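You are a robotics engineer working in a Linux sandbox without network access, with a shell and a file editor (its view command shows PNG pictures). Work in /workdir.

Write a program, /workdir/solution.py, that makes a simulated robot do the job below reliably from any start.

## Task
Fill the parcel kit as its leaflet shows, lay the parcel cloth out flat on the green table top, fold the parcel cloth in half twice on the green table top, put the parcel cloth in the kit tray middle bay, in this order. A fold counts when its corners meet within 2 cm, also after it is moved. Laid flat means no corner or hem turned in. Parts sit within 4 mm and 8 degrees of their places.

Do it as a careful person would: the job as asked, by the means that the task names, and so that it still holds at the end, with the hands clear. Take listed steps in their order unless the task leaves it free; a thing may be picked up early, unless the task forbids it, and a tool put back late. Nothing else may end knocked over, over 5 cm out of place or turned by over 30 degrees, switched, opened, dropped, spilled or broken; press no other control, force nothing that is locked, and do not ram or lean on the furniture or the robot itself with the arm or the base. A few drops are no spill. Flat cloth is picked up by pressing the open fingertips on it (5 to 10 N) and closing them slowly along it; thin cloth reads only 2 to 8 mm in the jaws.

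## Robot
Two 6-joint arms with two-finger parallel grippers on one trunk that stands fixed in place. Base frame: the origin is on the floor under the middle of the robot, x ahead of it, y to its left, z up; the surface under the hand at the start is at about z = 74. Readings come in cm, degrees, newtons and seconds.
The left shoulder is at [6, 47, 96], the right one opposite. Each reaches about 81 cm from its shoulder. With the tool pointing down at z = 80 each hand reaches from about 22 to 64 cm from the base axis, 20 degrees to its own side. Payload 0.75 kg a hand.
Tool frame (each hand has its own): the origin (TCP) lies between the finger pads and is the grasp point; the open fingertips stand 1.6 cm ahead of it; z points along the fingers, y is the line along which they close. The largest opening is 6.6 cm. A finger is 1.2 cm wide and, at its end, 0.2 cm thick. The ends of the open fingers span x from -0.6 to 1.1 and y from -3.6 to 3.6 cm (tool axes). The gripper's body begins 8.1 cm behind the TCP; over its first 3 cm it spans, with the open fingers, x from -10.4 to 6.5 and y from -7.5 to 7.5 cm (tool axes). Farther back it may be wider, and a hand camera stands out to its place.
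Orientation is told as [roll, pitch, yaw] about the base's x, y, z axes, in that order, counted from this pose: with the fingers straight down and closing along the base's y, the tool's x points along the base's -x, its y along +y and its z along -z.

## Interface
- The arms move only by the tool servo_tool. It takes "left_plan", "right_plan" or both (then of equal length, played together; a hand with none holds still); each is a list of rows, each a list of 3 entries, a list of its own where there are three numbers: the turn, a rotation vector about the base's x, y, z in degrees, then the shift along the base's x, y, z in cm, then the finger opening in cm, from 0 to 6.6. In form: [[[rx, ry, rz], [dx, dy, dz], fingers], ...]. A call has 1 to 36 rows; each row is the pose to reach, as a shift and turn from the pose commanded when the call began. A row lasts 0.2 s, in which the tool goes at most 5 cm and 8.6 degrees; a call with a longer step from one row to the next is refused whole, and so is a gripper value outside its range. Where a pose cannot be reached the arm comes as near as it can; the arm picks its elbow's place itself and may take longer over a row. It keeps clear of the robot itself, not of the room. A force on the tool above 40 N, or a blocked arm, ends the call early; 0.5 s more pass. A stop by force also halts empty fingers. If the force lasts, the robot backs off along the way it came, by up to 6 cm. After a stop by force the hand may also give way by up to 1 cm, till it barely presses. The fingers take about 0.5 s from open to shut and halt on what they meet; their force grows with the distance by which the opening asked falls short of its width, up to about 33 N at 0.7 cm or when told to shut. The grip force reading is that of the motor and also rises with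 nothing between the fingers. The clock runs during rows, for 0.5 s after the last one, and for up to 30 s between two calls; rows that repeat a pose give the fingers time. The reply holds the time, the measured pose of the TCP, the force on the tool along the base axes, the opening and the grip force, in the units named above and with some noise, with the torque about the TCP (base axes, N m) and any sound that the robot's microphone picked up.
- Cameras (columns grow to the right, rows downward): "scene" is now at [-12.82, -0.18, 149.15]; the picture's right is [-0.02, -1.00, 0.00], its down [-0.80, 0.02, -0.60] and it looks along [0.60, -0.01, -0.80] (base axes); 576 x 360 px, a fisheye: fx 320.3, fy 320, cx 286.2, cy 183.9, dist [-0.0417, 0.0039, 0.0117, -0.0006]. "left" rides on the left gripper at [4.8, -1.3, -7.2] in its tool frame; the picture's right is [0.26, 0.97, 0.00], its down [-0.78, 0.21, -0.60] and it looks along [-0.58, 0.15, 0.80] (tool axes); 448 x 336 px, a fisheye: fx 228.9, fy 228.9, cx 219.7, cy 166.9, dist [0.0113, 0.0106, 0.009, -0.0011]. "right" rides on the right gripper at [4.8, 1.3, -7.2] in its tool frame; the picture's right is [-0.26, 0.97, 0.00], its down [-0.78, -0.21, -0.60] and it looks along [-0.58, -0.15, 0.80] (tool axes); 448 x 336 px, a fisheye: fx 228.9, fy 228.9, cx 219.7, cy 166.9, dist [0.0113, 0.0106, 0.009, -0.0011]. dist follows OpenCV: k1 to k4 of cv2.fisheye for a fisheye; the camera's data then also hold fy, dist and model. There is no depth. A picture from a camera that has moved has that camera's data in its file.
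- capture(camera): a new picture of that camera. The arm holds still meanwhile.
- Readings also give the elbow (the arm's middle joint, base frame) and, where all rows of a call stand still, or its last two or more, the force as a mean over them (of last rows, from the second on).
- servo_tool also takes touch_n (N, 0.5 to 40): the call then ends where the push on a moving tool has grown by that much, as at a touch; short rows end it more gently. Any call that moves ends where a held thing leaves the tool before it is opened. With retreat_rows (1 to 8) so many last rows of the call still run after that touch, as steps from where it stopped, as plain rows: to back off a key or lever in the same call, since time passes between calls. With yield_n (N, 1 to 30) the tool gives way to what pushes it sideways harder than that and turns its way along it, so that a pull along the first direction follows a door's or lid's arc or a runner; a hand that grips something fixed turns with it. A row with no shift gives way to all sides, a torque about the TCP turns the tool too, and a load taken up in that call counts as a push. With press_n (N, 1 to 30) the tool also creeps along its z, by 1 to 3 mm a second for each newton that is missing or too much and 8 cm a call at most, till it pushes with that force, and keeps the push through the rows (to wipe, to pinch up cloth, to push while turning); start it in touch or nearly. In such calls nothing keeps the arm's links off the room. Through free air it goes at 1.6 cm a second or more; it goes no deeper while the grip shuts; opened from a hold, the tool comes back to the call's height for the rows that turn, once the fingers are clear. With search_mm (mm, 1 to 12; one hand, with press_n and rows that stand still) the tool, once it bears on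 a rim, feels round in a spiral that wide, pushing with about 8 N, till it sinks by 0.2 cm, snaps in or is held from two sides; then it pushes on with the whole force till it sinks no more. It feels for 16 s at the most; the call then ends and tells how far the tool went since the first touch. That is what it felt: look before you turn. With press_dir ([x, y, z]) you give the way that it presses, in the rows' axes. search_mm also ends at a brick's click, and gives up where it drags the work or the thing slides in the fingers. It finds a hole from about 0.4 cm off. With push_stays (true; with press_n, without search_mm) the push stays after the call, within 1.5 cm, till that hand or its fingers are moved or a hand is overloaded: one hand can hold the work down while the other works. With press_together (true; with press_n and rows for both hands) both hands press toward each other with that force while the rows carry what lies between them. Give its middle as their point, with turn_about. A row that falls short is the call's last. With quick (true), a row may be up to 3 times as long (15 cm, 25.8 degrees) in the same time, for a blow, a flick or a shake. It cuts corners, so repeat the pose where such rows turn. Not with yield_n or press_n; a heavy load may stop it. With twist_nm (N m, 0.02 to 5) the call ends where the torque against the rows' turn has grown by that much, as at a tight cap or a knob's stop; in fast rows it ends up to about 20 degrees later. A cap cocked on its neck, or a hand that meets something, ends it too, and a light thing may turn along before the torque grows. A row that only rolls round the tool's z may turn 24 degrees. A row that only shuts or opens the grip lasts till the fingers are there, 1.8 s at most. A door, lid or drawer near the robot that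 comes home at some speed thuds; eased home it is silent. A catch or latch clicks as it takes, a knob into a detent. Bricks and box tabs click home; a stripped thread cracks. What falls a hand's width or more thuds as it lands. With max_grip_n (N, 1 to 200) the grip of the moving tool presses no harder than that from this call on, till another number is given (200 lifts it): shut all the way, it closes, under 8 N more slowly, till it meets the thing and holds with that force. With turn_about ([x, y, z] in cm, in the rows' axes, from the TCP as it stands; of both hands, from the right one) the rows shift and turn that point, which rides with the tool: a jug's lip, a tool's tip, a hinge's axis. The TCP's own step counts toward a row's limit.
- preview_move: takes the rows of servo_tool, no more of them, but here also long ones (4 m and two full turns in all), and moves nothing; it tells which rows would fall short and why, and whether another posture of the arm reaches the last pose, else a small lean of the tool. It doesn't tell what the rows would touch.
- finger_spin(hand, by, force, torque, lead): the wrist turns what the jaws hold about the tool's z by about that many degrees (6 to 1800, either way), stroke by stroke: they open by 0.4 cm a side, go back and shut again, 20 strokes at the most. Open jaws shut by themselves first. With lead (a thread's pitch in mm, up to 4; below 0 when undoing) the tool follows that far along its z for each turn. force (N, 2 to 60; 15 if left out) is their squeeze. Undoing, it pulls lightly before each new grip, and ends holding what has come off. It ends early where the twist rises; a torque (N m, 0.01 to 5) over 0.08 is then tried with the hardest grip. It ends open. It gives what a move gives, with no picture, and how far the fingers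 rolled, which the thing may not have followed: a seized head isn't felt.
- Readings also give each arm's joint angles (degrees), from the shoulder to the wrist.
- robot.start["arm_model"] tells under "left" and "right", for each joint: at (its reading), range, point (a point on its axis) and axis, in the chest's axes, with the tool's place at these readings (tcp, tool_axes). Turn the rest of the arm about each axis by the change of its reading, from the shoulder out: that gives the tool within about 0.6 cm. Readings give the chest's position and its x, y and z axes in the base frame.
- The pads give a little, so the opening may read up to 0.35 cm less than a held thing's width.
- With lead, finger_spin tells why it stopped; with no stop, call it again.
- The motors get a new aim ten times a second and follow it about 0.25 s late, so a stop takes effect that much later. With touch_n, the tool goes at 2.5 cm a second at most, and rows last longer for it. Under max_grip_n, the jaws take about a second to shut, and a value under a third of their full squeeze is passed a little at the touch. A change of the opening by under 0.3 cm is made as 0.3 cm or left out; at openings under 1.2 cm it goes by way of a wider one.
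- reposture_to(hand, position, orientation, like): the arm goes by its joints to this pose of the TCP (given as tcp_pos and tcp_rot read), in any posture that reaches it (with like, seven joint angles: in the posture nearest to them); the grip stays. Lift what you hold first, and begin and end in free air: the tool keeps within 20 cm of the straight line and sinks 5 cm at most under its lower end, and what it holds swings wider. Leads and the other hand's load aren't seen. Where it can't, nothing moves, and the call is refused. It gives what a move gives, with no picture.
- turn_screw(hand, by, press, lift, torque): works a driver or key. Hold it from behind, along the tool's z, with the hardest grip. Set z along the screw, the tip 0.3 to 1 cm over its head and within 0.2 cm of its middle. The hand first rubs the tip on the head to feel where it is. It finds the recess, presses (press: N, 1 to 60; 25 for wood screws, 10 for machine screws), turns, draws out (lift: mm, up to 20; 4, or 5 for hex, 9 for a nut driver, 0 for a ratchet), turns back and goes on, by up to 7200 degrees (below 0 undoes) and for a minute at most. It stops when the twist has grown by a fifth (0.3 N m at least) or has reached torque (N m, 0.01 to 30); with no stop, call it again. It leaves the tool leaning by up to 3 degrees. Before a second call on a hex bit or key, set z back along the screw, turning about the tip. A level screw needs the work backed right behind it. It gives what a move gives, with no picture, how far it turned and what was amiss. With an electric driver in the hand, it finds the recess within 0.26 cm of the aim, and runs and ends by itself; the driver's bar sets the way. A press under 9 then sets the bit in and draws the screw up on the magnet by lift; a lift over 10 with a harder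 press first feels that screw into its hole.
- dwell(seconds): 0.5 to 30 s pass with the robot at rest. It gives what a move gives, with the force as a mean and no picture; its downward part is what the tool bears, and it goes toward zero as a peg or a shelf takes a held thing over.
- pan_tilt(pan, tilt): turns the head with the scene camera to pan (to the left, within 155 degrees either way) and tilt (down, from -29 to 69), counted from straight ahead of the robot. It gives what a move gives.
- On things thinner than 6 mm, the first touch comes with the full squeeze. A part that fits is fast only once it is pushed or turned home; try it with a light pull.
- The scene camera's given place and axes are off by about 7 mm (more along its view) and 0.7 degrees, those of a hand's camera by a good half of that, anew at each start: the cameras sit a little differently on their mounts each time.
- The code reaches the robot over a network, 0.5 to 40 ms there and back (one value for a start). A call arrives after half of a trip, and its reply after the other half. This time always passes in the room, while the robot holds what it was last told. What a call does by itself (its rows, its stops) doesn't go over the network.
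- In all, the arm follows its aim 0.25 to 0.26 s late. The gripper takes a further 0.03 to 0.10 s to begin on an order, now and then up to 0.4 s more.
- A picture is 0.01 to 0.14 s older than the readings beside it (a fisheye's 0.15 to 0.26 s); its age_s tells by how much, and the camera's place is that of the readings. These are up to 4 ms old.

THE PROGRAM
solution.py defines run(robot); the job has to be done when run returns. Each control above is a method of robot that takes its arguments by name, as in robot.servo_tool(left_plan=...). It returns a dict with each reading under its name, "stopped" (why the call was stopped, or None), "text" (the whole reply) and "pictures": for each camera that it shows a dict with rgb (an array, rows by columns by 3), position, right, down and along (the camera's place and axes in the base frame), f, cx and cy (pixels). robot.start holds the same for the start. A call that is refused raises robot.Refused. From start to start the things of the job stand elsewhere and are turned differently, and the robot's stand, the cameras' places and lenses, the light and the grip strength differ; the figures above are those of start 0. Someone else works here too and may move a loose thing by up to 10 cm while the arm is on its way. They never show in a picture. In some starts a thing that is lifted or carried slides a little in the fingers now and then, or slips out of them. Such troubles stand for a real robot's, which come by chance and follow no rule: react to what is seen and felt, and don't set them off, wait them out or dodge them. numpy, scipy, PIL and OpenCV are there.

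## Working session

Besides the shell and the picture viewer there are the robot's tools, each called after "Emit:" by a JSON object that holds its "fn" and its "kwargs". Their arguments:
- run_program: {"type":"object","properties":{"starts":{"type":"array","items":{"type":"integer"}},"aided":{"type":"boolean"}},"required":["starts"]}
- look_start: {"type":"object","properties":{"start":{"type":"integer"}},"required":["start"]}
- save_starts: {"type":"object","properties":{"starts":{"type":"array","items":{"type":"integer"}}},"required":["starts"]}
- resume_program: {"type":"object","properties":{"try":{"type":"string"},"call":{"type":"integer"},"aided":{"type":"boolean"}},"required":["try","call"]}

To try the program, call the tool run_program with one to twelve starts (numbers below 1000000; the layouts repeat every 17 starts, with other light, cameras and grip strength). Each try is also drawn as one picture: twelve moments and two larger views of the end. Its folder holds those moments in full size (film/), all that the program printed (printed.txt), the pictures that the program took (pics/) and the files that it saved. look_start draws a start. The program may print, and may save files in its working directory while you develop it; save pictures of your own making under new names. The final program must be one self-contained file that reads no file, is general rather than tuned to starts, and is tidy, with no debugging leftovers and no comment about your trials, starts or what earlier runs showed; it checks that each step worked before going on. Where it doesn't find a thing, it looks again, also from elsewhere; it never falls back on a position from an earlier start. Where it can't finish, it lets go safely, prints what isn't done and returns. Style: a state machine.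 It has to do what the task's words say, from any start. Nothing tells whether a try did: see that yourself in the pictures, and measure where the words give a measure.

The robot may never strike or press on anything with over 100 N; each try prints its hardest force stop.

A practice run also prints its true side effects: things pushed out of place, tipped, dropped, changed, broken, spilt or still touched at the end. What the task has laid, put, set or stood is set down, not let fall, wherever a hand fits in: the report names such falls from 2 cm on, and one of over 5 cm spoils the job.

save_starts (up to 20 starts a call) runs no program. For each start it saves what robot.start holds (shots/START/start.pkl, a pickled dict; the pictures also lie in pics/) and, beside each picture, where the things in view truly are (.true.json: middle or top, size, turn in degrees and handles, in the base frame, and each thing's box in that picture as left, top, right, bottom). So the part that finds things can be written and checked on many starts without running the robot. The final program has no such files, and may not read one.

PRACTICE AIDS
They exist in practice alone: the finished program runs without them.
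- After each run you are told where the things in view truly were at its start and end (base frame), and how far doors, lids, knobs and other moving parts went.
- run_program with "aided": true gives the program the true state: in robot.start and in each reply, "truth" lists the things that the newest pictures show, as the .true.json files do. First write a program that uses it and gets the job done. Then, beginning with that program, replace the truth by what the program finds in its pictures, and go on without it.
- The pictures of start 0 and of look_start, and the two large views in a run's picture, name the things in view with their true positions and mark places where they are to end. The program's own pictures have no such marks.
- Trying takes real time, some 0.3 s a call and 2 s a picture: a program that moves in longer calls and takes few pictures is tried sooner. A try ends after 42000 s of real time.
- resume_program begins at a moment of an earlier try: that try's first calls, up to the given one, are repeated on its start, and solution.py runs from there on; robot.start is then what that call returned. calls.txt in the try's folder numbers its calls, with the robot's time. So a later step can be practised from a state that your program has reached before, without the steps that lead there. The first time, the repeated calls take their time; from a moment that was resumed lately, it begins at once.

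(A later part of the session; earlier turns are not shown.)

```bash
cd /workdir; cat src/g_cloth.py
```

```text
# ---------------------------------------------------------------- handling cloth

LEANS = np.array([np.zeros(3)] + [angle * axis for angle in (12, 24, 36, 48) for axis in ring(12)])
LEANED = np.array([rot(lean) for lean in LEANS])


def trailing(end, away, length, drag, slack=0.0):
    """Stops that lay hanging cloth down so that it trails from just short of end in the direction away.

    It hangs taut all the way, so its tail is dragged a little; any slack is piled up halfway along.
    """
    laid, dragged, piled = np.array([[-0.12, 0.04, 0.16, 0.33, 0.55, 0.78, 0.92], [0, 0.25, 0.6, 0.7, 0.8, 0.9, 0.97],
                                     [1, 1, 1, 1, 0, 0, 0]])[..., None]
    length -= slack
    return (end + (length * (1 - laid.clip(0)) ** 1.7 + drag * (1 - dragged)) * away
            + (length * (1 - laid) + slack * piled + 0.7) * Z)


def grazing(tips, onward, length, run):
    """Stops that sweep hanging cloth over the table, from so far before the place for its tips, and then lay it down."""
    ahead = np.r_[-run, 2.5 - run, np.array([0.11, 0.47, 0.77, 0.93, 1]) * (length + 0.5)]
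    heights = np.r_[length + 5.2, length + 2.8, np.array([0.84, 0.6, 0.3, 0.1, 0]) * length + 0.7]
    return tips + ahead[:, None] * onward + heights[:, None] * Z


def upright_yaw(T):
    return heading(swing(T[:3, 2], -Z) @ T[:3, 1]) - 90


def contact(T):
    """The point of the shut fingertips that bears on the table at this pose, in the tool's axes."""
    return PAD - 0.85 * np.clip(T[..., 2, :1] / 0.2, -1, 1) * X


class Grab:
    """A pinch: the open fingertips stand about a point, and the hand moves on by its draw while they shut.

    They close along a heading, give or take the slack; the heel raises the finger on the heading's side.
    The cloth is then taken through the stops, with the hand's spins about the vertical; a stop is a
    place for the fingertips in the air, or another grab on the table.
    """

    def __init__(self, point, closing, opening, draw=np.zeros(3), slack=0, heel=0.0):
        self.point, self.closing, self.opening, self.draw, self.slack = point, closing, opening, draw, slack
        self.heel = rot(heel * turn(2, closing - 90)[:, 0])
        self.stops, self.spins = (), ()

    @property
    def shut(self):
        return self.point + self.draw

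    def attitudes(self, yaw):
        """The orientations of the tool that serve at this yaw, and their costs."""
        pitches = np.arange(-48, 49, 4)
        return self.heel @ tool(yaw, pitches), (pitches / 28) ** 2

    def widen(self, by):
        """Opens it wider, on the side to which the hand draws; tells how far that moves the shut fingers."""
        by = min(by, OPEN - self.opening)
        shift = by / 2 * unit(self.draw)
        self.point, self.draw, self.opening = self.point + shift, self.draw + shift, self.opening + by
        return 2 * shift


def skid(points, closings, opening, slack=0):
    """A grab that is not shut, but slides on the table through these points."""
    grab, *stops = (Grab(point, closing, opening, slack=slack) for point, closing in zip(points, closings))
    grab.stops, grab.spins = stops, np.array(closings[1:]) - closings[0]
    return grab


class Ear:
    """A corner whose edges run along and across, with a line that leads into the cloth from so far inside them."""

    def __init__(self, tip, along, across, angle, margins):
        self.tip, self.along, self.across = tip, along, across
        self.start = tip + np.dot(margins, (along, across))
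        self.way = turn(2, angle)[:2, 0] @ (along, across)

    def at(self, depth):
        return self.start + depth * self.way

    def pinch(self, opening, heel=0.0):
        """Gathers the ear towards the inner finger, which stands still."""
        return Grab(self.at(opening / 2), heading(self.way), opening, opening / 2 * self.way, heel=heel)


class Hands:
    """Pinches cloth with one hand or both, carries it and lays it down."""

    def __init__(self, rig, cloth):
        self.rig, self.cloth = rig, cloth

    @property
    def holding(self):
        return [arm for arm in self.rig.arms if arm.grip == 0 and not arm.load and arm.width > 0.07]

    # ------------------------------------------------------------ planning

    def stances(self, arm, stop, yaw):
        """Poses and costs at a stop, for a hand that comes with about this yaw."""
        if isinstance(stop, Grab):
            _, poses, costs = zip(*self.footings(arm, stop, yaw + wrap(stop.closing + 90 - yaw, 180)))
            return np.concatenate(poses), np.concatenate(costs)
        R = LEANED @ tool(yaw)
        poses = pose(stop - R @ PAD, R)
        return poses, (norm(LEANS) / 30) ** 2 + self.rig.effort(arm, poses, poses, 1.5, [self.cloth])

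    def footings(self, arm, grab, yaw):
        """For each yaw about this one: that yaw, and poses and costs for the shut fingers."""
        for off in range(-grab.slack, grab.slack + 1, 15):
            R, costs = grab.attitudes(yaw + off)
            poses = pose(grab.point, R) @ pose(-contact(R))
            poses[:, 2, 3] += grab.point[2] - lowest_tip(poses, grab.opening)
            efforts = self.rig.effort(arm, poses, shifted(poses, 5 * Z), grab.opening, [self.cloth])
            if grab.draw.any():
                poses = shifted(poses, grab.draw)
                efforts = np.maximum(efforts, self.rig.effort(arm, poses, poses, 1.5, [self.cloth]))
            yield yaw + off, poses, costs + (off / 25) ** 2 + efforts

    def pinches(self, arm, grab):
        return [entry for flip in (-90, 90) for entry in self.footings(arm, grab, grab.closing + flip)
                if np.isfinite(entry[2]).any()]

    def ease(self, arm, grab):
        return min((costs.min() for _, _, costs in self.pinches(arm, grab)), default=np.inf)

    def courses(self, arm, grab):
        """For each yaw at which the hand can pinch: the poses and costs at the pinch and at each stop."""
        for yaw, poses, costs in self.pinches(arm, grab):
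            course = [(poses, costs)]
            for stop, spin in zip(grab.stops, grab.spins):
                course.append(self.stances(arm, stop, yaw + spin))
                if not np.isfinite(course[-1][1]).any():
                    break
            else:
                yield course

    def together(self, choices, before):
        """The cheapest cost and poses, one of each hand's choices, that keep the hands apart."""
        ranked = []
        for arm, (poses, costs) in choices.items():
            if before:
                jumps = np.abs(arm.ik(poses)[0] - arm.ik(before[arm])[0]).max(1)
                costs = np.where(jumps < 150, costs + norm(poses[:, :3, 2] - before[arm][:3, 2]), np.inf)
            best = np.argsort(costs)[:min(28, np.isfinite(costs).sum())]
            centres, radii = arm.balls(poses[best], 2.5)
            ranked.append([(costs[k], poses[k], (own, radii)) for k, own in zip(best, centres)])
        for entries in sorted(itertools.product(*ranked), key=lambda entries: sum(e[0] for e in entries)):
            if len(entries) == 1 or apart(entries[0][2], entries[1][2]) > 2.0:
                return sum(e[0] for e in entries), {arm: e[1] for arm, e in zip(choices, entries)}
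        return np.inf, None

    def plan(self, grabs):
        """The cost, and the hands' poses at the pinch and at each stop."""
        def least(courses):
            return sum(costs.min() * (0.2 if k else 1) for course in courses for k, (_, costs) in enumerate(course))

        best = (np.inf, None)
        options = itertools.product(*(list(self.courses(arm, grab)) for arm, grab in grabs.items()))
        for courses in sorted(options, key=least)[:25]:
            total, plan = 0, []
            for choices in zip(*courses):
                if max(total, least(courses)) < best[0]:
                    cost, poses = self.together(dict(zip(grabs, choices)), plan and plan[-1])
                    total += cost * (0.2 if plan else 1)
                    plan.append(poses)
            if len(plan) == len(courses[0]) and total < best[0]:
                best = (total, plan)
        return best

    def onward(self, stops):
        """The poses that take the hands on through these stops; None if there are none."""
        plan = [{arm: arm.tcp for arm in stops}]
        for own in zip(*stops.values()):
            choices = {arm: self.stances(arm, stop, upright_yaw(arm.tcp)) for arm, stop in zip(stops, own)}
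            plan.append(self.together(choices, plan[-1])[1])
            if not plan[-1]:
                return None
        return plan[1:]

    # ------------------------------------------------------------ moving

    def staging(self, arm, T, away):
        """A pose in free air, farther from the other hand, from which the tool glides to T."""
        poses = np.array([shifted(T, 1.5 * away + back * unit(arm.shoulder - pos(T)) + up * Z)
                          for back, up in ((5, 3), (5, 8), (2.5, 8), (0, 8))] + [T])
        ways = np.array([shifted(T, share * (pos(poses) - pos(T))) for share in (1, 0.7, 0.4)])
        gaps = self.rig.clearance(arm, ways.reshape(-1, 4, 4), alone=True).reshape(3, -1) + [[0], [0.5], [1]]
        return poses[np.where(arm.ik(poses)[1] > 0, np.minimum(gaps.min(0), 2.0), -np.inf).argmax()]

    def hover(self, poses, openings):
        """Brings the hands over these poses, and parks a hand that has none."""
        for arm, opening in openings.items():
            arm.grip = opening
        above = {arm: shifted(T, 5 * Z) for arm, T in poses.items()}
        goals = {arm: arm.park for arm in self.rig.arms if norm(pos(arm.tcp) - pos(arm.park)) > 3} | above
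        crowded = len(above) == 2 and apart(*(arm.balls(T, OPEN) for arm, T in above.items())) < 7
        if crowded:
            middle = np.mean([pos(T) for T in above.values()], 0)
            goals = {arm: self.staging(arm, T, unit(pos(T) - middle)) for arm, T in above.items()}
        self.rig.go_all(goals)
        if crowded:
            self.rig.glide({arm: [T] for arm, T in above.items()})

    def press(self, poses, force):
        """Presses the fingertips down at these poses; gives the poses at which they bear."""
        def push(poses):
            self.rig.must({arm: np.array([arm.pressing(arm.ik(T)[0], share * force) for share in (0, 0.4, 0.8, 1)])
                           for arm, T in poses.items()}, free=False, cloth="pressed")

        self.rig.glide({arm: [shifted(T, 0.3 * Z)] for arm, T in poses.items()}, 0.6, free=False, cloth="held")
        push(poses)
        gaps = {arm: arm.tcp[2, 3] - T[2, 3] for arm, T in poses.items()}
        others = {arm: shifted(poses[arm], (gap - 0.1 * (gap > 0)) * Z) for arm, gap in gaps.items() if abs(gap - 0.05) > 0.25}
        if others:
            push(others)
        log('pressed', [(pos(a.tcp) - pos(T), a.force, a.tcp[2, 1] * 57, a.tcp[2, 0] * 57) for a, T in poses.items()])  # DBG
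        return poses | others

    def stroke(self, poses, moves, openings, force):
        """Presses the fingertips down and draws them along, while they slowly go to these openings."""
        poses = self.press(poses, force)
        rows = int(max(abs(openings[arm] - arm.width) for arm in poses) / 0.35) + 1
        shares = np.linspace(0, 1, rows + 1)[1:, None]
        paths = {arm: np.array([arm.pressing(q, force) for q in arm.ik(shifted(T, shares * moves[arm]))[0]])
                 for arm, T in poses.items()}
        self.rig.must(paths, free=False, openings=openings, cloth="pressed", max_grip_n=200)
        log('stroked', [(pos(a.tcp) - pos(T) - moves[a], a.force, a.width) for a, T in poses.items()])  # DBG

    def drag(self, plan, force):
        """Presses the fingertips on the cloth at the plan's first poses, and slides it along through the others."""
        self.press(plan[0], force)
        for before, poses in zip(plan, plan[1:]):
            self.rig.glide({arm: [shifted(T, (arm.tcp - before[arm])[2, 3] * Z)] for arm, T in poses.items()},
                           1.8, force, free=False, cloth="pressed")
            log('dragged', [(pos(a.tcp) - pos(T), a.force, np.degrees(np.arccos(-T[2, 2]))) for a, T in poses.items()])  # DBG
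        self.lift(plan[0], 7)

    def lift(self, arms, height):
        """Raises the fingertips to this height, whether or not the pleats stay in them."""
        self.rig.glide({arm: [shifted(arm.tcp, (TABLE + height - lowest_tip(arm.tcp)) * Z)] for arm in arms},
                       0.9, free=False, cloth="held")

    def take(self, grabs, poses, least, force=9):
        """Pinches until each hand holds cloth of at least its given thickness."""
        for attempt in range(4):
            starts = {arm: shifted(T, -grabs[arm].draw) for arm, T in poses.items()}
            self.rig.glide({arm: [shifted(T, Z)] for arm, T in starts.items()})
            self.stroke(starts, {arm: grabs[arm].draw for arm in poses}, dict.fromkeys(poses, 0), force + attempt)
            self.lift(poses, 2.0)
            log('lifted', attempt, [(a.name, grabs[a].opening, a.width) for a in poses]); dbg.shots(self, 'pinched')  # DBG
            poses = {arm: T for arm, T in poses.items() if arm.width < (least[arm] if attempt < 2 else 0.07)}
            if not poses:
                return
            if any(grabs[arm].draw.any() for arm in poses):
                self.undo(grabs, poses)
            poses = {arm: shifted(T, grabs[arm].widen(0.5)) for arm, T in poses.items()}
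            self.rig.fingers({arm: grabs[arm].opening for arm in poses})
        raise Retry("a pinch caught no cloth")

    def carry(self, plan, step=2.0, free=False):
        if not plan:
            raise Retry("the hands cannot carry the cloth that way")
        self.rig.glide({arm: [poses[arm] for poses in plan] for arm in plan[0]}, step, free=free, cloth="held")
        if len(self.holding) < len(plan[0]):
            raise Retry("the cloth has left the fingers")

    def stretch(self, poses):
        """Draws the hands apart along y until the cloth holds them back; tells how far apart they are then."""
        (left, right), lags = self.rig.arms, []
        for _ in range(22):
            poses = {left: shifted(poses[left], 0.8 * Y), right: shifted(poses[right], -0.8 * Y)}
            self.carry([poses], 1.0)
            span = norm(apply(left.tcp, PAD) - apply(right.tcp, PAD))
            lags.append((poses[left] - poses[right] - left.tcp + right.tcp)[1, 3])
            if lags[-1] > min(lags) + 0.8 or span > 41:
                break
        log('stretch', span, lags)  # DBG
        return span

    def undo(self, grabs, poses):
        """Opens the fingers while they press, which smooths the cloth between them."""
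        self.stroke(poses, {arm: -grabs[arm].draw for arm in poses}, {arm: grabs[arm].opening for arm in poses}, 6)
        self.lift(poses, 1.8)

    def lay(self, grabs, plan):
        """Carries the cloth along the plan, undoes the pinches at its end, and draws the hands back."""
        self.carry(plan and plan[:-1] + [{arm: shifted(T, up * Z) for arm, T in plan[-1].items()} for up in (2.4, 0.9)], 1.7)
        dbg.shots(self, 'landing')  # DBG
        self.undo(grabs, plan[-1])
        self.rig.glide({arm: [shifted(arm.tcp, 7 * Z)] for arm in grabs})

    def loosen(self, arms, opening, move, way_out):
        """Opens the fingers a little while the hands make a small move, and draws them out of the cloth."""
        self.rig.glide({arm: [shifted(arm.tcp, move)] for arm in arms}, norm(move) / 4, free=False, cloth="held",
                       openings=dict.fromkeys(arms, opening))
        self.rig.glide({arm: [shifted(arm.tcp, way_out), shifted(arm.tcp, way_out + 6 * Z)] for arm in arms},
                       1.5, free=False, cloth="held")

    def wipe(self, grabs, poses):
        """Smooths ears outward: of each hand, the inner finger pins the cloth while the other sweeps over it."""
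        self.rig.glide({arm: [shifted(T, 3.5 * Z)] for arm, T in poses.items()}, 1.5, openings=dict.fromkeys(poses, 0.9))
        self.stroke(poses, {arm: -0.86 * grabs[arm].draw for arm in poses}, dict.fromkeys(poses, OPEN), 5)
        self.lift(poses, 8)

    def release(self, arms):
        self.rig.fingers({arm: 4.0 for arm in arms}, step=1.5)
        self.rig.glide({arm: [shifted(arm.tcp, 2 * Z), shifted(arm.tcp, 9 * Z)] for arm in arms}, 1.8)
```

```bash
cd /workdir; cat src/h_cloth.py
```

```text
# ---------------------------------------------------------------- laying out, folding and stowing the cloth

class Cloth:
    """Spreads the cloth by its corners, folds it twice, and lays it in the tray.

    It is folded from far to near, then from right to left, so its four corners end at the near left.
    """

    SIZES = ((SHORT, LONG), (LONG, SHORT / 2), (LONG / 2, SHORT / 2))
    DUTIES = ("the cloth is not laid flat", "its first fold is not made", "its second fold is not made",
              "it is not in the middle bay")

    def __init__(self, rig, finder):
        self.rig, self.finder = rig, finder
        self.hands = Hands(rig, finder.cloth)
        self.outline = self.expected = self.tail = self.pinched = self.bared = self.closed = None
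        self.spans = []
        self.rounds = self.folds = self.slides = self.stage = 0
        self.smoothed = False

    @property
    def board(self):
        """Where the leaflet begins, behind the place for the cloth."""
        return apply(self.finder.leaflet.T, [[0, -LEAFLET.WIDTH / 2, 0], [0, 8, 0]])[:, 0].min()

    @property
    def wall(self):
        """Where the tray begins, to the right of the place for the cloth."""
        return apply(self.finder.tray.T, TRAY.pieces()[0])[:, 1].max()

    # ------------------------------------------------------------ looking

    def picture(self, arm=None):
        view = self.rig.picture(arm)
        for thing in (self.finder.leaflet, self.finder.tray):
            for piece in thing.shape.pieces():
                view.hide(apply(thing.T, piece), 2)
        dbg.view(self, view)  # DBG
        return view

    def seen(self, *views):
        return Outline(views, self.finder.front, right=min(-48, self.finder.tray.T[1, 3] - 14))

    def expect(self, middle, one, other):
        """Notes a rectangle as the place where the cloth should now be."""
        shares = mesh(*[np.linspace(-0.54, 0.54, 7)] * 2)
        points = (middle + shares[np.abs(shares).max(1) > 0.5] @ (one, other))[:, :2]
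        self.expected = np.maximum(points, (self.finder.front + 0.8, -np.inf))

    def look(self):
        """Looks at the cloth from both sides, and again wherever its border was hidden."""
        rig, finder = self.rig, self.finder
        points, self.expected = self.expected, None
        for arm in rig.arms:
            arm.grip = OPEN
        if points is None:
            rig.park(*rig.arms)
            finder.overview()
            points = self.seen(self.picture()).rim[::10]
        middle, views = points.mean(0), []
        wanted = {arm: points[np.sign(arm.shoulder[1]) * (points - middle)[:, 1] > -3] for arm in rig.arms}
        for distance in (36, 30, 38):
            goals = {arm: rig.viewpoint(arm, on_table((own.min(0) + own.max(0)) / 2), distance,
                                        pitches=(-15, -30, -45, 0), points=on_table(own)) for arm, own in wanted.items()}
            goals = {arm: T for arm, T in goals.items() if T is not None}
            crowded = len(goals) == 2 and apart(*(arm.balls(T, OPEN) for arm, T in goals.items())) < 4
            for group in [{arm: T} for arm, T in goals.items()] if crowded else [goals]:
                rig.go_all(({rig.other(arm): rig.other(arm).park for arm in group} if crowded else {}) | group)
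                views += [self.picture(arm) for arm in group]
            scene = self.picture()
            self.outline = self.seen(scene, *views)
            hidden = self.outline.rim[~self.outline.sure]
            if len(hidden) < 12:
                break
            hidden = hidden[norm(hidden - hidden[len(hidden) // 2]) < 15]
            wanted = {min(rig.arms, key=lambda arm: norm(arm.shoulder[:2] - hidden.mean(0))): hidden}
        finder.cloth.shape, finder.cloth.T = Heap(self.outline.chart, self.outline.mask), np.eye(4)
        dbg.outline(self, [scene] + views)  # DBG

    def approach(self, grabs, poses):
        """Brings the hands over their pinches, makes sure that the cloth still lies as it did, and gives their views."""
        self.hands.hover({arm: shifted(T, -grabs[arm].draw) for arm, T in poses.items()},
                         {arm: grab.opening for arm, grab in grabs.items()})
        views = {arm: self.picture(arm) for arm in grabs}
        inner = on_table(self.outline.chart.xy[cv2.erode(np.uint8(self.outline.mask), np.ones((7, 7))) > 0], 0.15)
        gone = Outline.STEP ** 2 * max((view.sees(inner) & (sample(view.covered(), view.pixel(inner)) < 0.2)).sum()
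                                       for view in views.values())
        log('gone', gone)  # DBG
        if gone > 15:
            raise Retry("the cloth has been moved")
        return views

    def offset(self, view, ear, reach):
        """How far from an ear's supposed tip the view shows its outermost edges to meet; nothing, if not within reach."""
        try:
            now = Outline([view], self.finder.front, ear.tip)
        except Retry:
            return np.zeros(3)
        axes = np.array([ear.along, ear.across])
        rim, tip = (on_table(now.rim[now.sure]) - ear.tip) @ axes.T, np.zeros(2)
        for radius in (reach + 3, 4.5):
            near = rim[norm(rim - tip) < radius]
            if len(near) < 20:
                return np.zeros(3)
            tip = np.percentile(near, 10, axis=0)
        log('offset', ear.tip[:2], tip, len(near), norm(near - tip).min())  # DBG
        return tip @ axes * (norm(tip) < reach and norm(near - tip).min() < 1.8)

    def inspect(self):
        """Tells the step that the cloth is ready for."""
        self.look()
        size, flat = self.SIZES[self.folds], self.folds == 0
        if flat and not self.smoothed and not self.outline.fault(size, 2.2, 3.5, False):
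            return "smooth"
        fault = self.outline.fault(size, *((1.2, 2.2), (2.4, 3.5), (2.8, 3.5))[self.folds], flat)
        if fault and self.folds and dbg.V.get('go on'): log('FAULT', fault); fault = None  # DBG
        if fault:
            print(f"the cloth is not {'flat' if flat else 'folded well'} yet: {fault}")
            self.folds = self.slides = 0
        self.stage = 0 if fault else self.folds + 1
        if fault:
            return "spread" if self.rounds else "draw out"
        return ("fold", "fold over", "stow")[self.folds]

    # ------------------------------------------------------------ spreading

    def draw_out(self):
        """Drags the heap's near lobes apart and towards the robot, which bares the corners that lie in them."""
        hands, points = self.hands, self.outline.chart.xy[self.outline.mask]
        self.rounds += 1
        for near, aside in itertools.product((max(29, self.finder.front + 9), 34), (0, -4)):
            ends = on_table((near, max(5 + aside, self.wall + 24))) + np.outer((1, -1), dbg.V.get('span', 33) / 2 * Y)
            grabs = {}
            for arm, outward, end in zip(self.rig.arms, (150, -127), ends):
                reach = points @ turn(2, outward)[:2, 0]
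                start = on_table(points[reach > reach.max() - 3].mean(0))
                way = start + np.array([(0, 0, 0), (0.15, 0.35, 0), (0.35, 0.7, 0), (0.65, 0.92, 0), (1, 1, 0)]) * (end - start)
                grabs[arm] = skid(way, heading(way - arm.shoulder) + 90, 1.8, 30)
            cost, plan = hands.plan(grabs)
            log('draw way', [g.point[:2] for g in grabs.values()], ends[:, :2].tolist(), cost)  # DBG
            if plan:
                self.approach(grabs, plan[0])
                hands.drag(plan, 7)
                self.bared = ends
                self.expect(ends.mean(0) + 11 * X, 28 * X, 38 * Y)
                return "inspect"
        return "spread"

    def pairs(self):
        """Pairs of corners, the most promising first: those that look most like the ends of a long hem."""
        found, last = [], np.array(self.spans[-2:])
        short = 0.25 if self.spans and last[-1] < 32.5 else 1.0 if len(last) == 2 and (abs(last - 36) < 4).all() else 0.6
        for a, b in itertools.combinations(self.outline.corners()[:7], 2):
            share, angle = self.outline.between(a.point, b.point), abs(wrap(a.inward - b.inward))
            adjacent, long = expit(28 * (0.39 - share)), expit(60 * share - 0.06 * angle - 10)
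            value = 0.1 + adjacent * (long + short * (1 - long))
            for corner in (a, b):
                value *= np.interp(corner.score, (0, 0.1, 0.2, 0.4, 0.55), (0.3, 0.45, 0.7, 1.1, 1.25))
                if self.tail is not None and (corner.point - self.outline.middle) @ self.tail > 4:
                    value *= 1.25
                if self.bared is not None and norm(self.bared - corner.point).min() < 6:
                    value *= 2
            if self.tail is not None and last[-1] >= 40:
                value *= 1 if sum(norm(self.pinched - corner.point).min() < 8 for corner in (a, b)) == 1 else 0.1
            if 17 < norm(b.point - a.point) < LONG + 2.5:
                found.append((value, a, b))
        return sorted(found, key=lambda entry: -entry[0])

    @staticmethod
    def corner_grab(corner):
        return Grab(corner.point + 2.3 * turn(2, corner.inward)[:, 0], corner.inward + 90, 4.4,
                    slack=30 if corner.score > 0.2 else 45)

    def lift_plan(self, corners):
        """The grabs that bring two corners up side by side, and to which side the cloth will trail from them."""
        left, right = self.rig.arms
        grabs = {arm: self.corner_grab(corner) for arm, corner in corners.items()}
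        line, middle = grabs[left].point - grabs[right].point, (grabs[left].point + grabs[right].point) / 2
        body = sum(c.score * turn(2, c.inward)[:, 0] for c in corners.values()) + 0.02 * (self.outline.middle - middle)
        sense, swivel = np.sign(np.cross(body, line)[2]), wrap(90 - heading(line))
        shares = np.array([0, 0.33, 0.66, 1])
        centres = middle + shares[:, None] * (on_table((36, 6)) - middle) + (7 + 25 * shares[:, None]) * Z
        for arm, side in ((left, 1), (right, -1)):
            spin = np.clip(wrap(90 - 90 * sense - 45 * side * sense - corners[arm].inward - swivel), -50, 50)
            grabs[arm].stops = [*(centres + side * 0.46 * turn(2, shares * swivel) @ line),
                                on_table((35 - 12 * sense, 9 + 18 * side), 1)]
            grabs[arm].spins = np.r_[shares, 1] * (swivel + spin)
        return grabs, sense

    def choose(self):
        """The best pair of corners that the hands can take: grabs, plan and side; None if there is none."""
        left, right = self.rig.arms
        pairs, ease, options = self.pairs(), {}, []
        least = 0.18 if norm(self.outline.middle - on_table((36, 5))) > 13 else 0
        for value, a, b in pairs:
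            for corners in ({left: a, right: b}, {left: b, right: a}):
                for key in corners.items():
                    if key not in ease:
                        ease[key] = self.hands.ease(key[0], self.corner_grab(key[1]))
                if unit(corners[left].point - corners[right].point)[1] > -0.45 and value > least * pairs[0][0]:
                    options.append((sum(ease[key] for key in corners.items()) / 6 - np.log(value), corners))
        for cost, corners in sorted(options, key=lambda entry: entry[0])[:6]:
            if np.isfinite(cost):
                grabs, sense = self.lift_plan(corners)
                effort, plan = self.hands.plan(grabs)
                log('pair', cost, effort, sense, [(a.name, c.point[:2], c.inward, c.score) for a, c in corners.items()])  # DBG
                if plan:
                    return grabs, plan, sense
        return None

    def hang(self, tips):
        """How far the cloth hangs down between the hands."""
        view, drops = self.picture(), np.arange(45, 15, -0.5)
        points = np.linspace(*tips, 15)[:, None] - drops[:, None] * Z
        covered = (sample(view.covered(), view.pixel(points)) * view.sees(points)).mean(0) > 0.25
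        log('hang', drops[covered.argmax()], covered.any())  # DBG
        return np.clip(drops[covered.argmax()] - 1 if covered.any() else SHORT - 3, 24, LONG - 3)

    def spread(self):
        """Lifts two corners, stretches the cloth between them and lays it down trailing."""
        hands = self.hands
        self.rounds += 1
        choice = self.choose()
        if not choice or self.rounds % 8 == 0:
            return "fetch"
        grabs, plan, sense = choice
        self.approach(grabs, plan[0])
        hands.take(grabs, plan[0], dict.fromkeys(grabs, 0.12))
        self.finder.cloth.T, self.bared, self.smoothed = None, None, False
        hands.carry(plan[1:-1], 2.5)
        self.lay_out(hands.stretch(plan[-2]), sense)
        return "inspect"

    def lay_out(self, span, sense):
        """Lays down the cloth that hangs between the hands, trailing from them along x with this sense."""
        rig, hands, front = self.rig, self.hands, self.finder.front
        sides = dict(zip(rig.arms, (Y, -Y)))
        length = SHORT - 3 if span < 40 else 23.0
        if span <= 32.5:
            hands.carry(hands.onward({arm: [on_table((35, 4), 44) + span / 2 * side] for arm, side in sides.items()}), 2.5)
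            length = self.hang([apply(arm.tcp, PAD) for arm in rig.arms])
        depth = min(length + 3, SHORT)
        least = front + (1.3 if front < 20 else 2.5)
        near = np.clip(self.board - SHORT - 4.4, least, max(23, least)) + (SHORT - depth) / 2
        drag = np.clip(self.board - 0.5 - near - depth if sense > 0 else near - 17.8, 2.0, 5)
        for smoothing, back, aside in itertools.product((True, False), (0, 1.5, 3.5), (0, -2.5, 3)):
            middle = on_table((near + depth / 2, max(9.3 if span > 32.5 else 6, self.wall + 8 + span / 2) + aside))
            end = middle - sense * (depth / 2 - 3 - back) * X
            way = trailing(end, sense * X, length, drag, length + 3 - depth)
            way = way if smoothing else np.vstack([way, end + 0.8 * Z])
            draws = {arm: 1.5 * (sense * X - side) for arm, side in sides.items()}
            landings = {arm: Grab(end + span / 2 * side - draws[arm], upright_yaw(arm.tcp) + 90, 4.6, draws[arm], 30)
                        for arm, side in sides.items() if smoothing}
            plan = hands.onward({arm: [*(way + span / 2 * side), *([landings[arm]] if smoothing else [])]
                                 for arm, side in sides.items()})
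            if plan:
                break
        log('lay', span, sense, near, length, smoothing, back, aside, plan and list(plan[-1].values()))  # DBG
        if landings:
            hands.lay(landings, plan)
        else:
            hands.carry(plan)
            hands.release(rig.arms)
        self.tail, self.pinched = sense * X, end + np.outer((0.5, -0.5), span * Y)
        self.spans.append(span)
        self.expect(middle, X * depth, Y * max(span + 6, 34))

    def smooth(self):
        """Wipes out the corners that were pinched, and any other that is not sharp."""
        hands, quad = self.hands, self.outline.quad()
< truncated lines 271-298 >
...ign), 44)] * shake), end + 6 * Z, end]
            grab.spins = np.zeros(len(grab.stops))
            options.append((hands.ease(arm, grab) / 3 - 3 * unit(corner.point - middle) @ lead - corner.score, arm, grab))
        for _, arm, grab in sorted(options, key=lambda entry: entry[0])[:6]:
            plan = hands.plan({arm: grab})[1]
            if plan:
                log('fetch', arm.name, grab.point, grab.stops[-1])  # DBG
                self.approach({arm: grab}, plan[0])
                hands.take({arm: grab}, plan[0], {arm: 0.12})
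                self.finder.cloth.T = self.tail = None
                hands.carry(plan[1:], 2.5)
                hands.release([arm])
                return "inspect"
        raise Retry("no hand reaches the cloth")

    def put_down(self):
        """After a mishap: lowers what the hands still hold onto the middle of the table, and frees them."""
        rig, hands = self.rig, self.hands
        arms, self.expected = hands.holding, None
        for arm in rig.arms:
            if arm not in arms:
                rig.fingers({arm: max(arm.width, 3.0)})
                rig.rise(arm)
        if len(arms) == 1:
            rig.park(rig.other(arms[0]))
        tips = np.array([apply(arm.tcp, PAD) for arm in arms])
        if arms and (tips[:, 2].max() > TABLE + 4 or tips[:, 1].max() < self.wall):
            middle, height = tips.mean(0), tips[:, 2].max() - TABLE
            offsets = (tips - middle) * (1, 1, 0)
            offsets *= 15 / max(15, norm(offsets[0]))
            lifts = [on_table(middle, 36), on_table((38, 2), 36)] * int(middle[1] < self.wall + 5)
            for x, y in ((29, 6), (33, 9), (27, 0), (36, 3)):
                way = np.array((lifts or [on_table((42, y), min(height, 36))])
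                               + [on_table((x + 7, y), min(height, 36) / 2 + 1), on_table((x, y), 1)])
                plan = hands.onward({arm: way + offset for arm, offset in zip(arms, offsets)})
                if plan:
                    hands.carry(plan)
                    break
            self.tail = None
        if arms:
            hands.release(arms)

    # ------------------------------------------------------------ folding

    def crease_grabs(self, ends, opening, way, lift):
        """The grabs that lift the cloth by the crease between its ends, and take the crease's middle along a way."""
        across, grabs = unit(ends[0] - ends[1]), {}
        swivel, half = wrap(90 - heading(across)), norm(ends[0] - ends[1]) / 2 - dbg.V.get('inset', 2.6)
        for arm, sense in zip(self.rig.arms, (1, -1)):
            grab = grabs[arm] = Grab(ends.mean(0) + sense * half * across, heading(across) + 90, opening)
            middle = ends.mean(0) + lift * Z
            grab.stops = np.vstack([middle + sense * half * across, (middle + way[0]) / 2 + sense * half * turn(2, swivel / 2) @ across,
                                    way + sense * half * Y])
            grab.spins = swivel * np.r_[0, 0.5, np.ones(len(way))]
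        return grabs

    def lift_crease(self, grabs, plan, least, onward):
        """Pinches the crease, lays the cloth down double along the plan, and lets go."""
        hands = self.hands
        self.approach(grabs, plan[0])
        dbg.status('before fold')  # DBG
        hands.take(grabs, plan[0], dict.fromkeys(grabs, least))
        self.finder.cloth.T = self.tail = None
        hands.carry(plan[1:4], 2.0)
        self.rig.call("dwell", seconds=0.5)
        dbg.scene(self, 'hanging')  # DBG
        hands.carry(plan[4:6], 1.5)
        dbg.scene(self, 'grazed')  # DBG
        hands.carry(plan[6:], 1.5)
        hands.loosen(grabs, 3.0, 0.1 * Z, 2.5 * (onward + Z))

    def fold(self):
        """Pinches the cloth at both ends of the crease, lifts it so that it hangs double, and lays it down trailing."""
        quad, opening = self.outline.quad(), dbg.V.get('opening', 5.5)
        middles = (quad + np.roll(quad, -1, 0)) / 2
        ends = max((middles[::2], middles[1::2]), key=lambda ends: norm(ends[0] - ends[1]))
        hang = (SHORT - opening) / 2
        for x, y in itertools.product((0, 1.5, -1.5), dbg.V.get('fold y', (13.5, 11.5))):
            tips = on_table((max(29.5, self.finder.front + 6.5) + x, y))
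            grabs = self.crease_grabs(ends[np.argsort(-ends[:, 1])], opening, grazing(tips, X, hang, tips[0] - 20.5), hang + 5.5)
            cost, plan = self.hands.plan(grabs)
            log('fold way', ends[:, :2].round(1).tolist(), tips[:2], cost)  # DBG
            if plan:
                break
        else:
            print("the hands do not reach the crease")
            return "spread"
        self.lift_crease(grabs, plan, 0.12, X)
        self.expect(tips + SHORT / 4 * X, SHORT / 2 * X, LONG * Y)
        self.folds = 1
        return "inspect"

    def fold_again(self):
        """Lifts the strip by its middle in the same way, and lays it down with its closed edge towards the robot."""
        quad = self.outline.quad()
        ends = np.array([row.mean(0) for row in np.split(quad[np.argsort(-quad[:, 0])], 2)]) - dbg.V.get('bias', 0.3) * Y
        hang = (LONG - 6.2) / 2
        for x, y in itertools.product((50, 47, 44), (-3, -7, 1)):
            tips = on_table((x, y))
            if y < self.wall + 12 or self.finder.leaflet.distance(tips + mesh((0, 8), (-8, 0, 8), [2])).min() < 0.5:
                continue
            grabs = self.crease_grabs(ends, 6.2, grazing(tips, -X, hang, 8), hang + 5.5)
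            cost, plan = self.hands.plan(grabs)
            log('fold again way', ends[:, :2].round(1).tolist(), tips[:2], cost, plan and list(plan[0].values()))  # DBG
            if plan:
                break
        else:
            return self.fold_over()
        self.lift_crease(grabs, plan, 0.28, -X)
        dbg.quick(self, 'folded')  # DBG
        self.expect(tips - LONG / 4 * X, LONG / 2 * X, SHORT / 2 * Y)
        self.folds, self.closed = 2, -X
        return "inspect"

    def fold_over(self):
        """Lifts the strip's right end with both hands, and turns it over onto the left end, which it draws near."""
        rig, hands, quad = self.rig, self.hands, self.outline.quad()
        start, end = (row[np.argsort(row[:, 0])] for row in np.split(quad[np.argsort(quad[:, 1])], 2))
        along = unit(end[1] - start[1])
        across = np.cross(along, Z)
        ears = {rig.left: Ear(start[0], along, across, 0, (-0.65, 1.5)), rig.right: Ear(start[1], along, -across, 0, (-0.6, 1.6))}
        grabs = {arm: ear.pinch(4.6, 1.2) for arm, ear in ears.items()}
        arc = np.array([(-22.5, 22), (-18.5, 19), (-9, 13), (-3, 5.5), (0, 1.5)]) @ (along, Z)
        for y in max(5, self.wall + 24.5) + np.array([0, 1.5, -1.5]):
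            move = (y - grabs[rig.left].shut[1]) * along
            for grab in grabs.values():
                grab.stops, grab.spins = grab.shut + np.vstack([3 * along + 6 * Z, move + arc]), np.zeros(6)
            cost, plan = hands.plan(grabs)
            log('fold over way', start[:, :2].round(1).tolist(), y, cost, plan and list(plan[0].values()))  # DBG
            if plan:
                break
        else:
            print("the hands do not reach the end of the folded cloth")
            self.folds = 0
            return "spread"
        views = self.approach(grabs, plan[0])
        poses = {arm: shifted(T, self.offset(views[arm], ears[arm], 2.5)) for arm, T in plan[0].items()}
        dbg.quick(self, 'before')  # DBG
        hands.take(grabs, poses, dict.fromkeys(grabs, 0.24))
        dbg.quick(self, 'taken', rig.left)  # DBG
        self.finder.cloth.T = None
        hands.carry(plan[1:-1], 2.2)
        tail = Ear(start[0] + move + 7.7 * along, -along, across, 0, (0, 0))
        corner = tail.tip + self.offset(self.picture(rig.left), tail, 4)
        dbg.quick(self, 'aim', None, corner)  # DBG
        pads = {arm: apply(arm.tcp, PAD) * (1, 1, 0) for arm in grabs}
        goal = on_table(corner - 3.95 * along + 1.9 * across, 1.5) - pads[rig.left]
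        hands.carry(hands.onward({arm: [pad + goal + 1.5 * Z, pad + goal] for arm, pad in pads.items()}), 1.0)
        hands.loosen(grabs, 2.4, 1.2 * along, along + 3 * Z)
        dbg.quick(self, 'folded', rig.left)  # DBG
        self.expect(corner - LONG / 4 * along + SHORT / 4 * across, LONG / 2 * along, SHORT / 2 * across)
        self.folds, self.closed = 2, -along
        grabs = {rig.left: Ear(corner + 0.4 * Z, -along, across, 0, (-0.35, 1.9)).pinch(OPEN, -2)}
        plan = hands.plan(grabs)[1]
        if plan:
            rig.slide(rig.right, shifted(rig.right.tcp, 4 * Z - 10 * Y))
            hands.wipe(grabs, plan[0])
        return "inspect"

    # ------------------------------------------------------------ stowing

    def packet(self):
        """The packet's corners, the middle of its closed edge, and the direction in which that edge faces."""
        quad = self.outline.quad()
        middles = (quad + np.roll(quad, -1, 0)) / 2
        k = (unit(middles - quad.mean(0)) @ self.closed).argmax()
        self.closed = unit(middles[k] - middles[k - 2])
        return quad, middles[k], self.closed

    def bay(self):
        """The middle of the tray on the table, and the direction along its bays towards the robot."""
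        T = self.finder.tray.T
        return on_table(pos(T)), -np.sign(T[0, 0]) * T[:3, 0]

    def lane(self, quad, goal, swivel):
        """The places of the packet's middle, and its turns, on a smooth way to the goal between tray and leaflet."""
        tray, leaflet, middle = self.finder.tray, self.finder.leaflet, quad.mean(0)
        rim = np.vstack(np.linspace(quad, np.roll(quad, 1, 0), 9)) - middle
        gate = (apply(tray.T, TRAY.half) + apply(leaflet.T, -LEAFLET.WIDTH / 2 * Y)) / 2
        marks = np.array([middle, *[gate, on_table((goal[0], self.wall))] * int(middle[1] > self.wall), goal])
        arcs = np.r_[0, np.cumsum(norm(np.diff(marks[:, :2], axis=0)))]
        shares = np.linspace(0, 1, 3 + 2 * int(arcs[-1] / 8))
        way = np.array([*(np.interp(shares * arcs[-1], arcs, marks[:, k]) for k in (0, 1)), swivel * shares]).T

        def misfit(inner):
            way[1:-1] = inner.reshape(-1, 3)
            swept, steps = apply(pose(on_table(way, 1), turn(2, way[:, 2])), rim), np.diff(way, axis=0) * (1, 1, 0.2)
            gaps = np.minimum(box_distance(apply(inv(tray.T), swept)[..., :2], TRAY.half[:2]), leaflet.distance(swept))
            return np.r_[0.4 * steps.ravel(), np.diff(steps, axis=0).ravel(), np.maximum(3.5 - gaps, 0).ravel()]

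        misfit(least_squares(misfit, way[1:-1].flatten(), max_nfev=30).x)
        gap = 3.5 - misfit(way[1:-1].copy())[6 * len(way) - 9:].max()  # DBG
        dbg.V['gap'] = gap  # DBG
        return on_table(way[::2]), way[::2, 2]

    def slide(self):
        """Slides the packet round the tray to behind its far wall, turning its closed edge towards the middle bay."""
        hands, arm = self.hands, self.rig.right
        (quad, edge, closed), (centre, inward) = self.packet(), self.bay()
        middle, swivel = quad.mean(0), wrap(heading(inward) - heading(closed))
        goal = centre - (16.4 + norm(edge - middle)) * inward
        way, spins = self.lane(quad, goal, swivel)
        for share in (1, 0.5, 0):
            hold = share * dbg.V.get('hold', 0) * closed + 2.2 * np.cross(Z, closed)
            grab = skid(way + turn(2, spins) @ hold, heading(closed) + 90 + spins, 6.0)
            cost, plan = hands.plan({arm: grab})
            if plan:
                break
        log('slide way', middle[:2], swivel, 'gap', dbg.V['gap'], np.c_[way[:, :2], spins].round(0).tolist(), cost)  # DBG
        if not plan:
            raise Retry("the right hand cannot slide the packet")
        self.approach({arm: grab}, plan[0])
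        dbg.quick(self, 'before slide')  # DBG
        hands.drag(plan, dbg.V.get('push', 7))
        dbg.quick(self, 'slid')  # DBG
        self.closed, self.slides = inward, self.slides + 1
        self.expect(goal, LONG / 2 * inward, SHORT / 2 * np.cross(Z, inward))
        return "inspect"

    def stow(self):
        """Pinches the packet's closed edge, and tows it over the far wall into the middle bay."""
        rig, hands, finder, arm = self.rig, self.hands, self.finder, self.rig.right
        finder.follow(finder.tray, rig.picture())
        (quad, edge, closed), (centre, inward) = self.packet(), self.bay()
        side, swivel = np.cross(Z, inward), wrap(heading(inward) - heading(closed))
        beyond, aside = (centre - edge) @ inward, (quad.mean(0) - centre) @ side
        log('packet', beyond, aside, swivel)  # DBG
        if abs(beyond - 17.4) > 2.2 + self.slides / 4 or max(abs(aside), abs(swivel) / 7) > 1 + self.slides / 2:
            return "slide"
        grab = Ear(edge, -closed, np.cross(Z, closed), 0, (-0.65, 0)).pinch(dbg.V.get('ear', 5.5), 1.2)
        way = np.array([(-13, 7.5), (-6, 7), (0, 5.5), (4, 3.8), (11.3 - grab.opening + 0.5, 1.8)]) @ (inward, Z)
        grab.stops, grab.spins = np.vstack([grab.shut + 1.5 * inward + 6 * Z, centre + way]), swivel * np.r_[0, np.ones(5)]
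        cost, plan = hands.plan({arm: grab})
        log('stow way', edge[:2], cost, plan and [plan[0][arm], plan[-1][arm]])  # DBG
        if not plan:
            raise Retry("the right hand cannot tow the packet into the tray")
        self.approach({arm: grab}, plan[0])
        dbg.quick(self, 's-before')  # DBG
        hands.take({arm: grab}, plan[0], {arm: 0.28}, 9)
        dbg.quick(self, 's-taken', arm)  # DBG
        finder.cloth.T = None
        hands.carry(plan[1:3], 1.5)
        dbg.scene(self, 's-raised')  # DBG
        hands.carry(plan[3:5], 1.5)
        dbg.scene(self, 's-half')  # DBG
        hands.carry(plan[5:], 1.5)
        dbg.quick(self, 's-landed', arm)  # DBG
        hands.loosen([arm], 3.0, 1.2 * inward + 0.3 * Z, 3.5 * Z)
        dbg.quick(self, 's-opened')  # DBG
        return "check"

    def check(self):
        """Looks whether the packet lies in the middle bay, inside its walls."""
        rig, tray = self.rig, self.finder.tray
        floor = apply(tray.T, mesh(np.linspace(-7, 7, 15), np.linspace(-5, 5, 11), [TRAY.FLOOR + 1]))
        walls = apply(tray.T, TRAY.lines[np.abs(TRAY.lines[:, 1]) < 10, :3])
        rig.right.grip = OPEN
        goal = rig.viewpoint(rig.right, pos(tray.T), 28, pitches=(-30, -15, -45, 0), points=walls)
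        if goal is not None:
            rig.go(rig.right, goal)
        view = rig.picture(rig.right)
        filled, covered = ((sample(view.share("cloth", "white", "tinted"), view.pixel(points)) > 0.5)[view.sees(points)]
                           for points in (floor, walls))
        log('check', filled.sum(), len(filled), covered.sum(), len(covered)); dbg.view(self, view, 'check'); dbg.quick(self, 'stowed')  # DBG
        if filled.sum() < 0.4 * len(filled) + 1:
            raise Retry("the packet is not in the middle bay")
        self.stage = len(self.DUTIES)
        return "finish"
```

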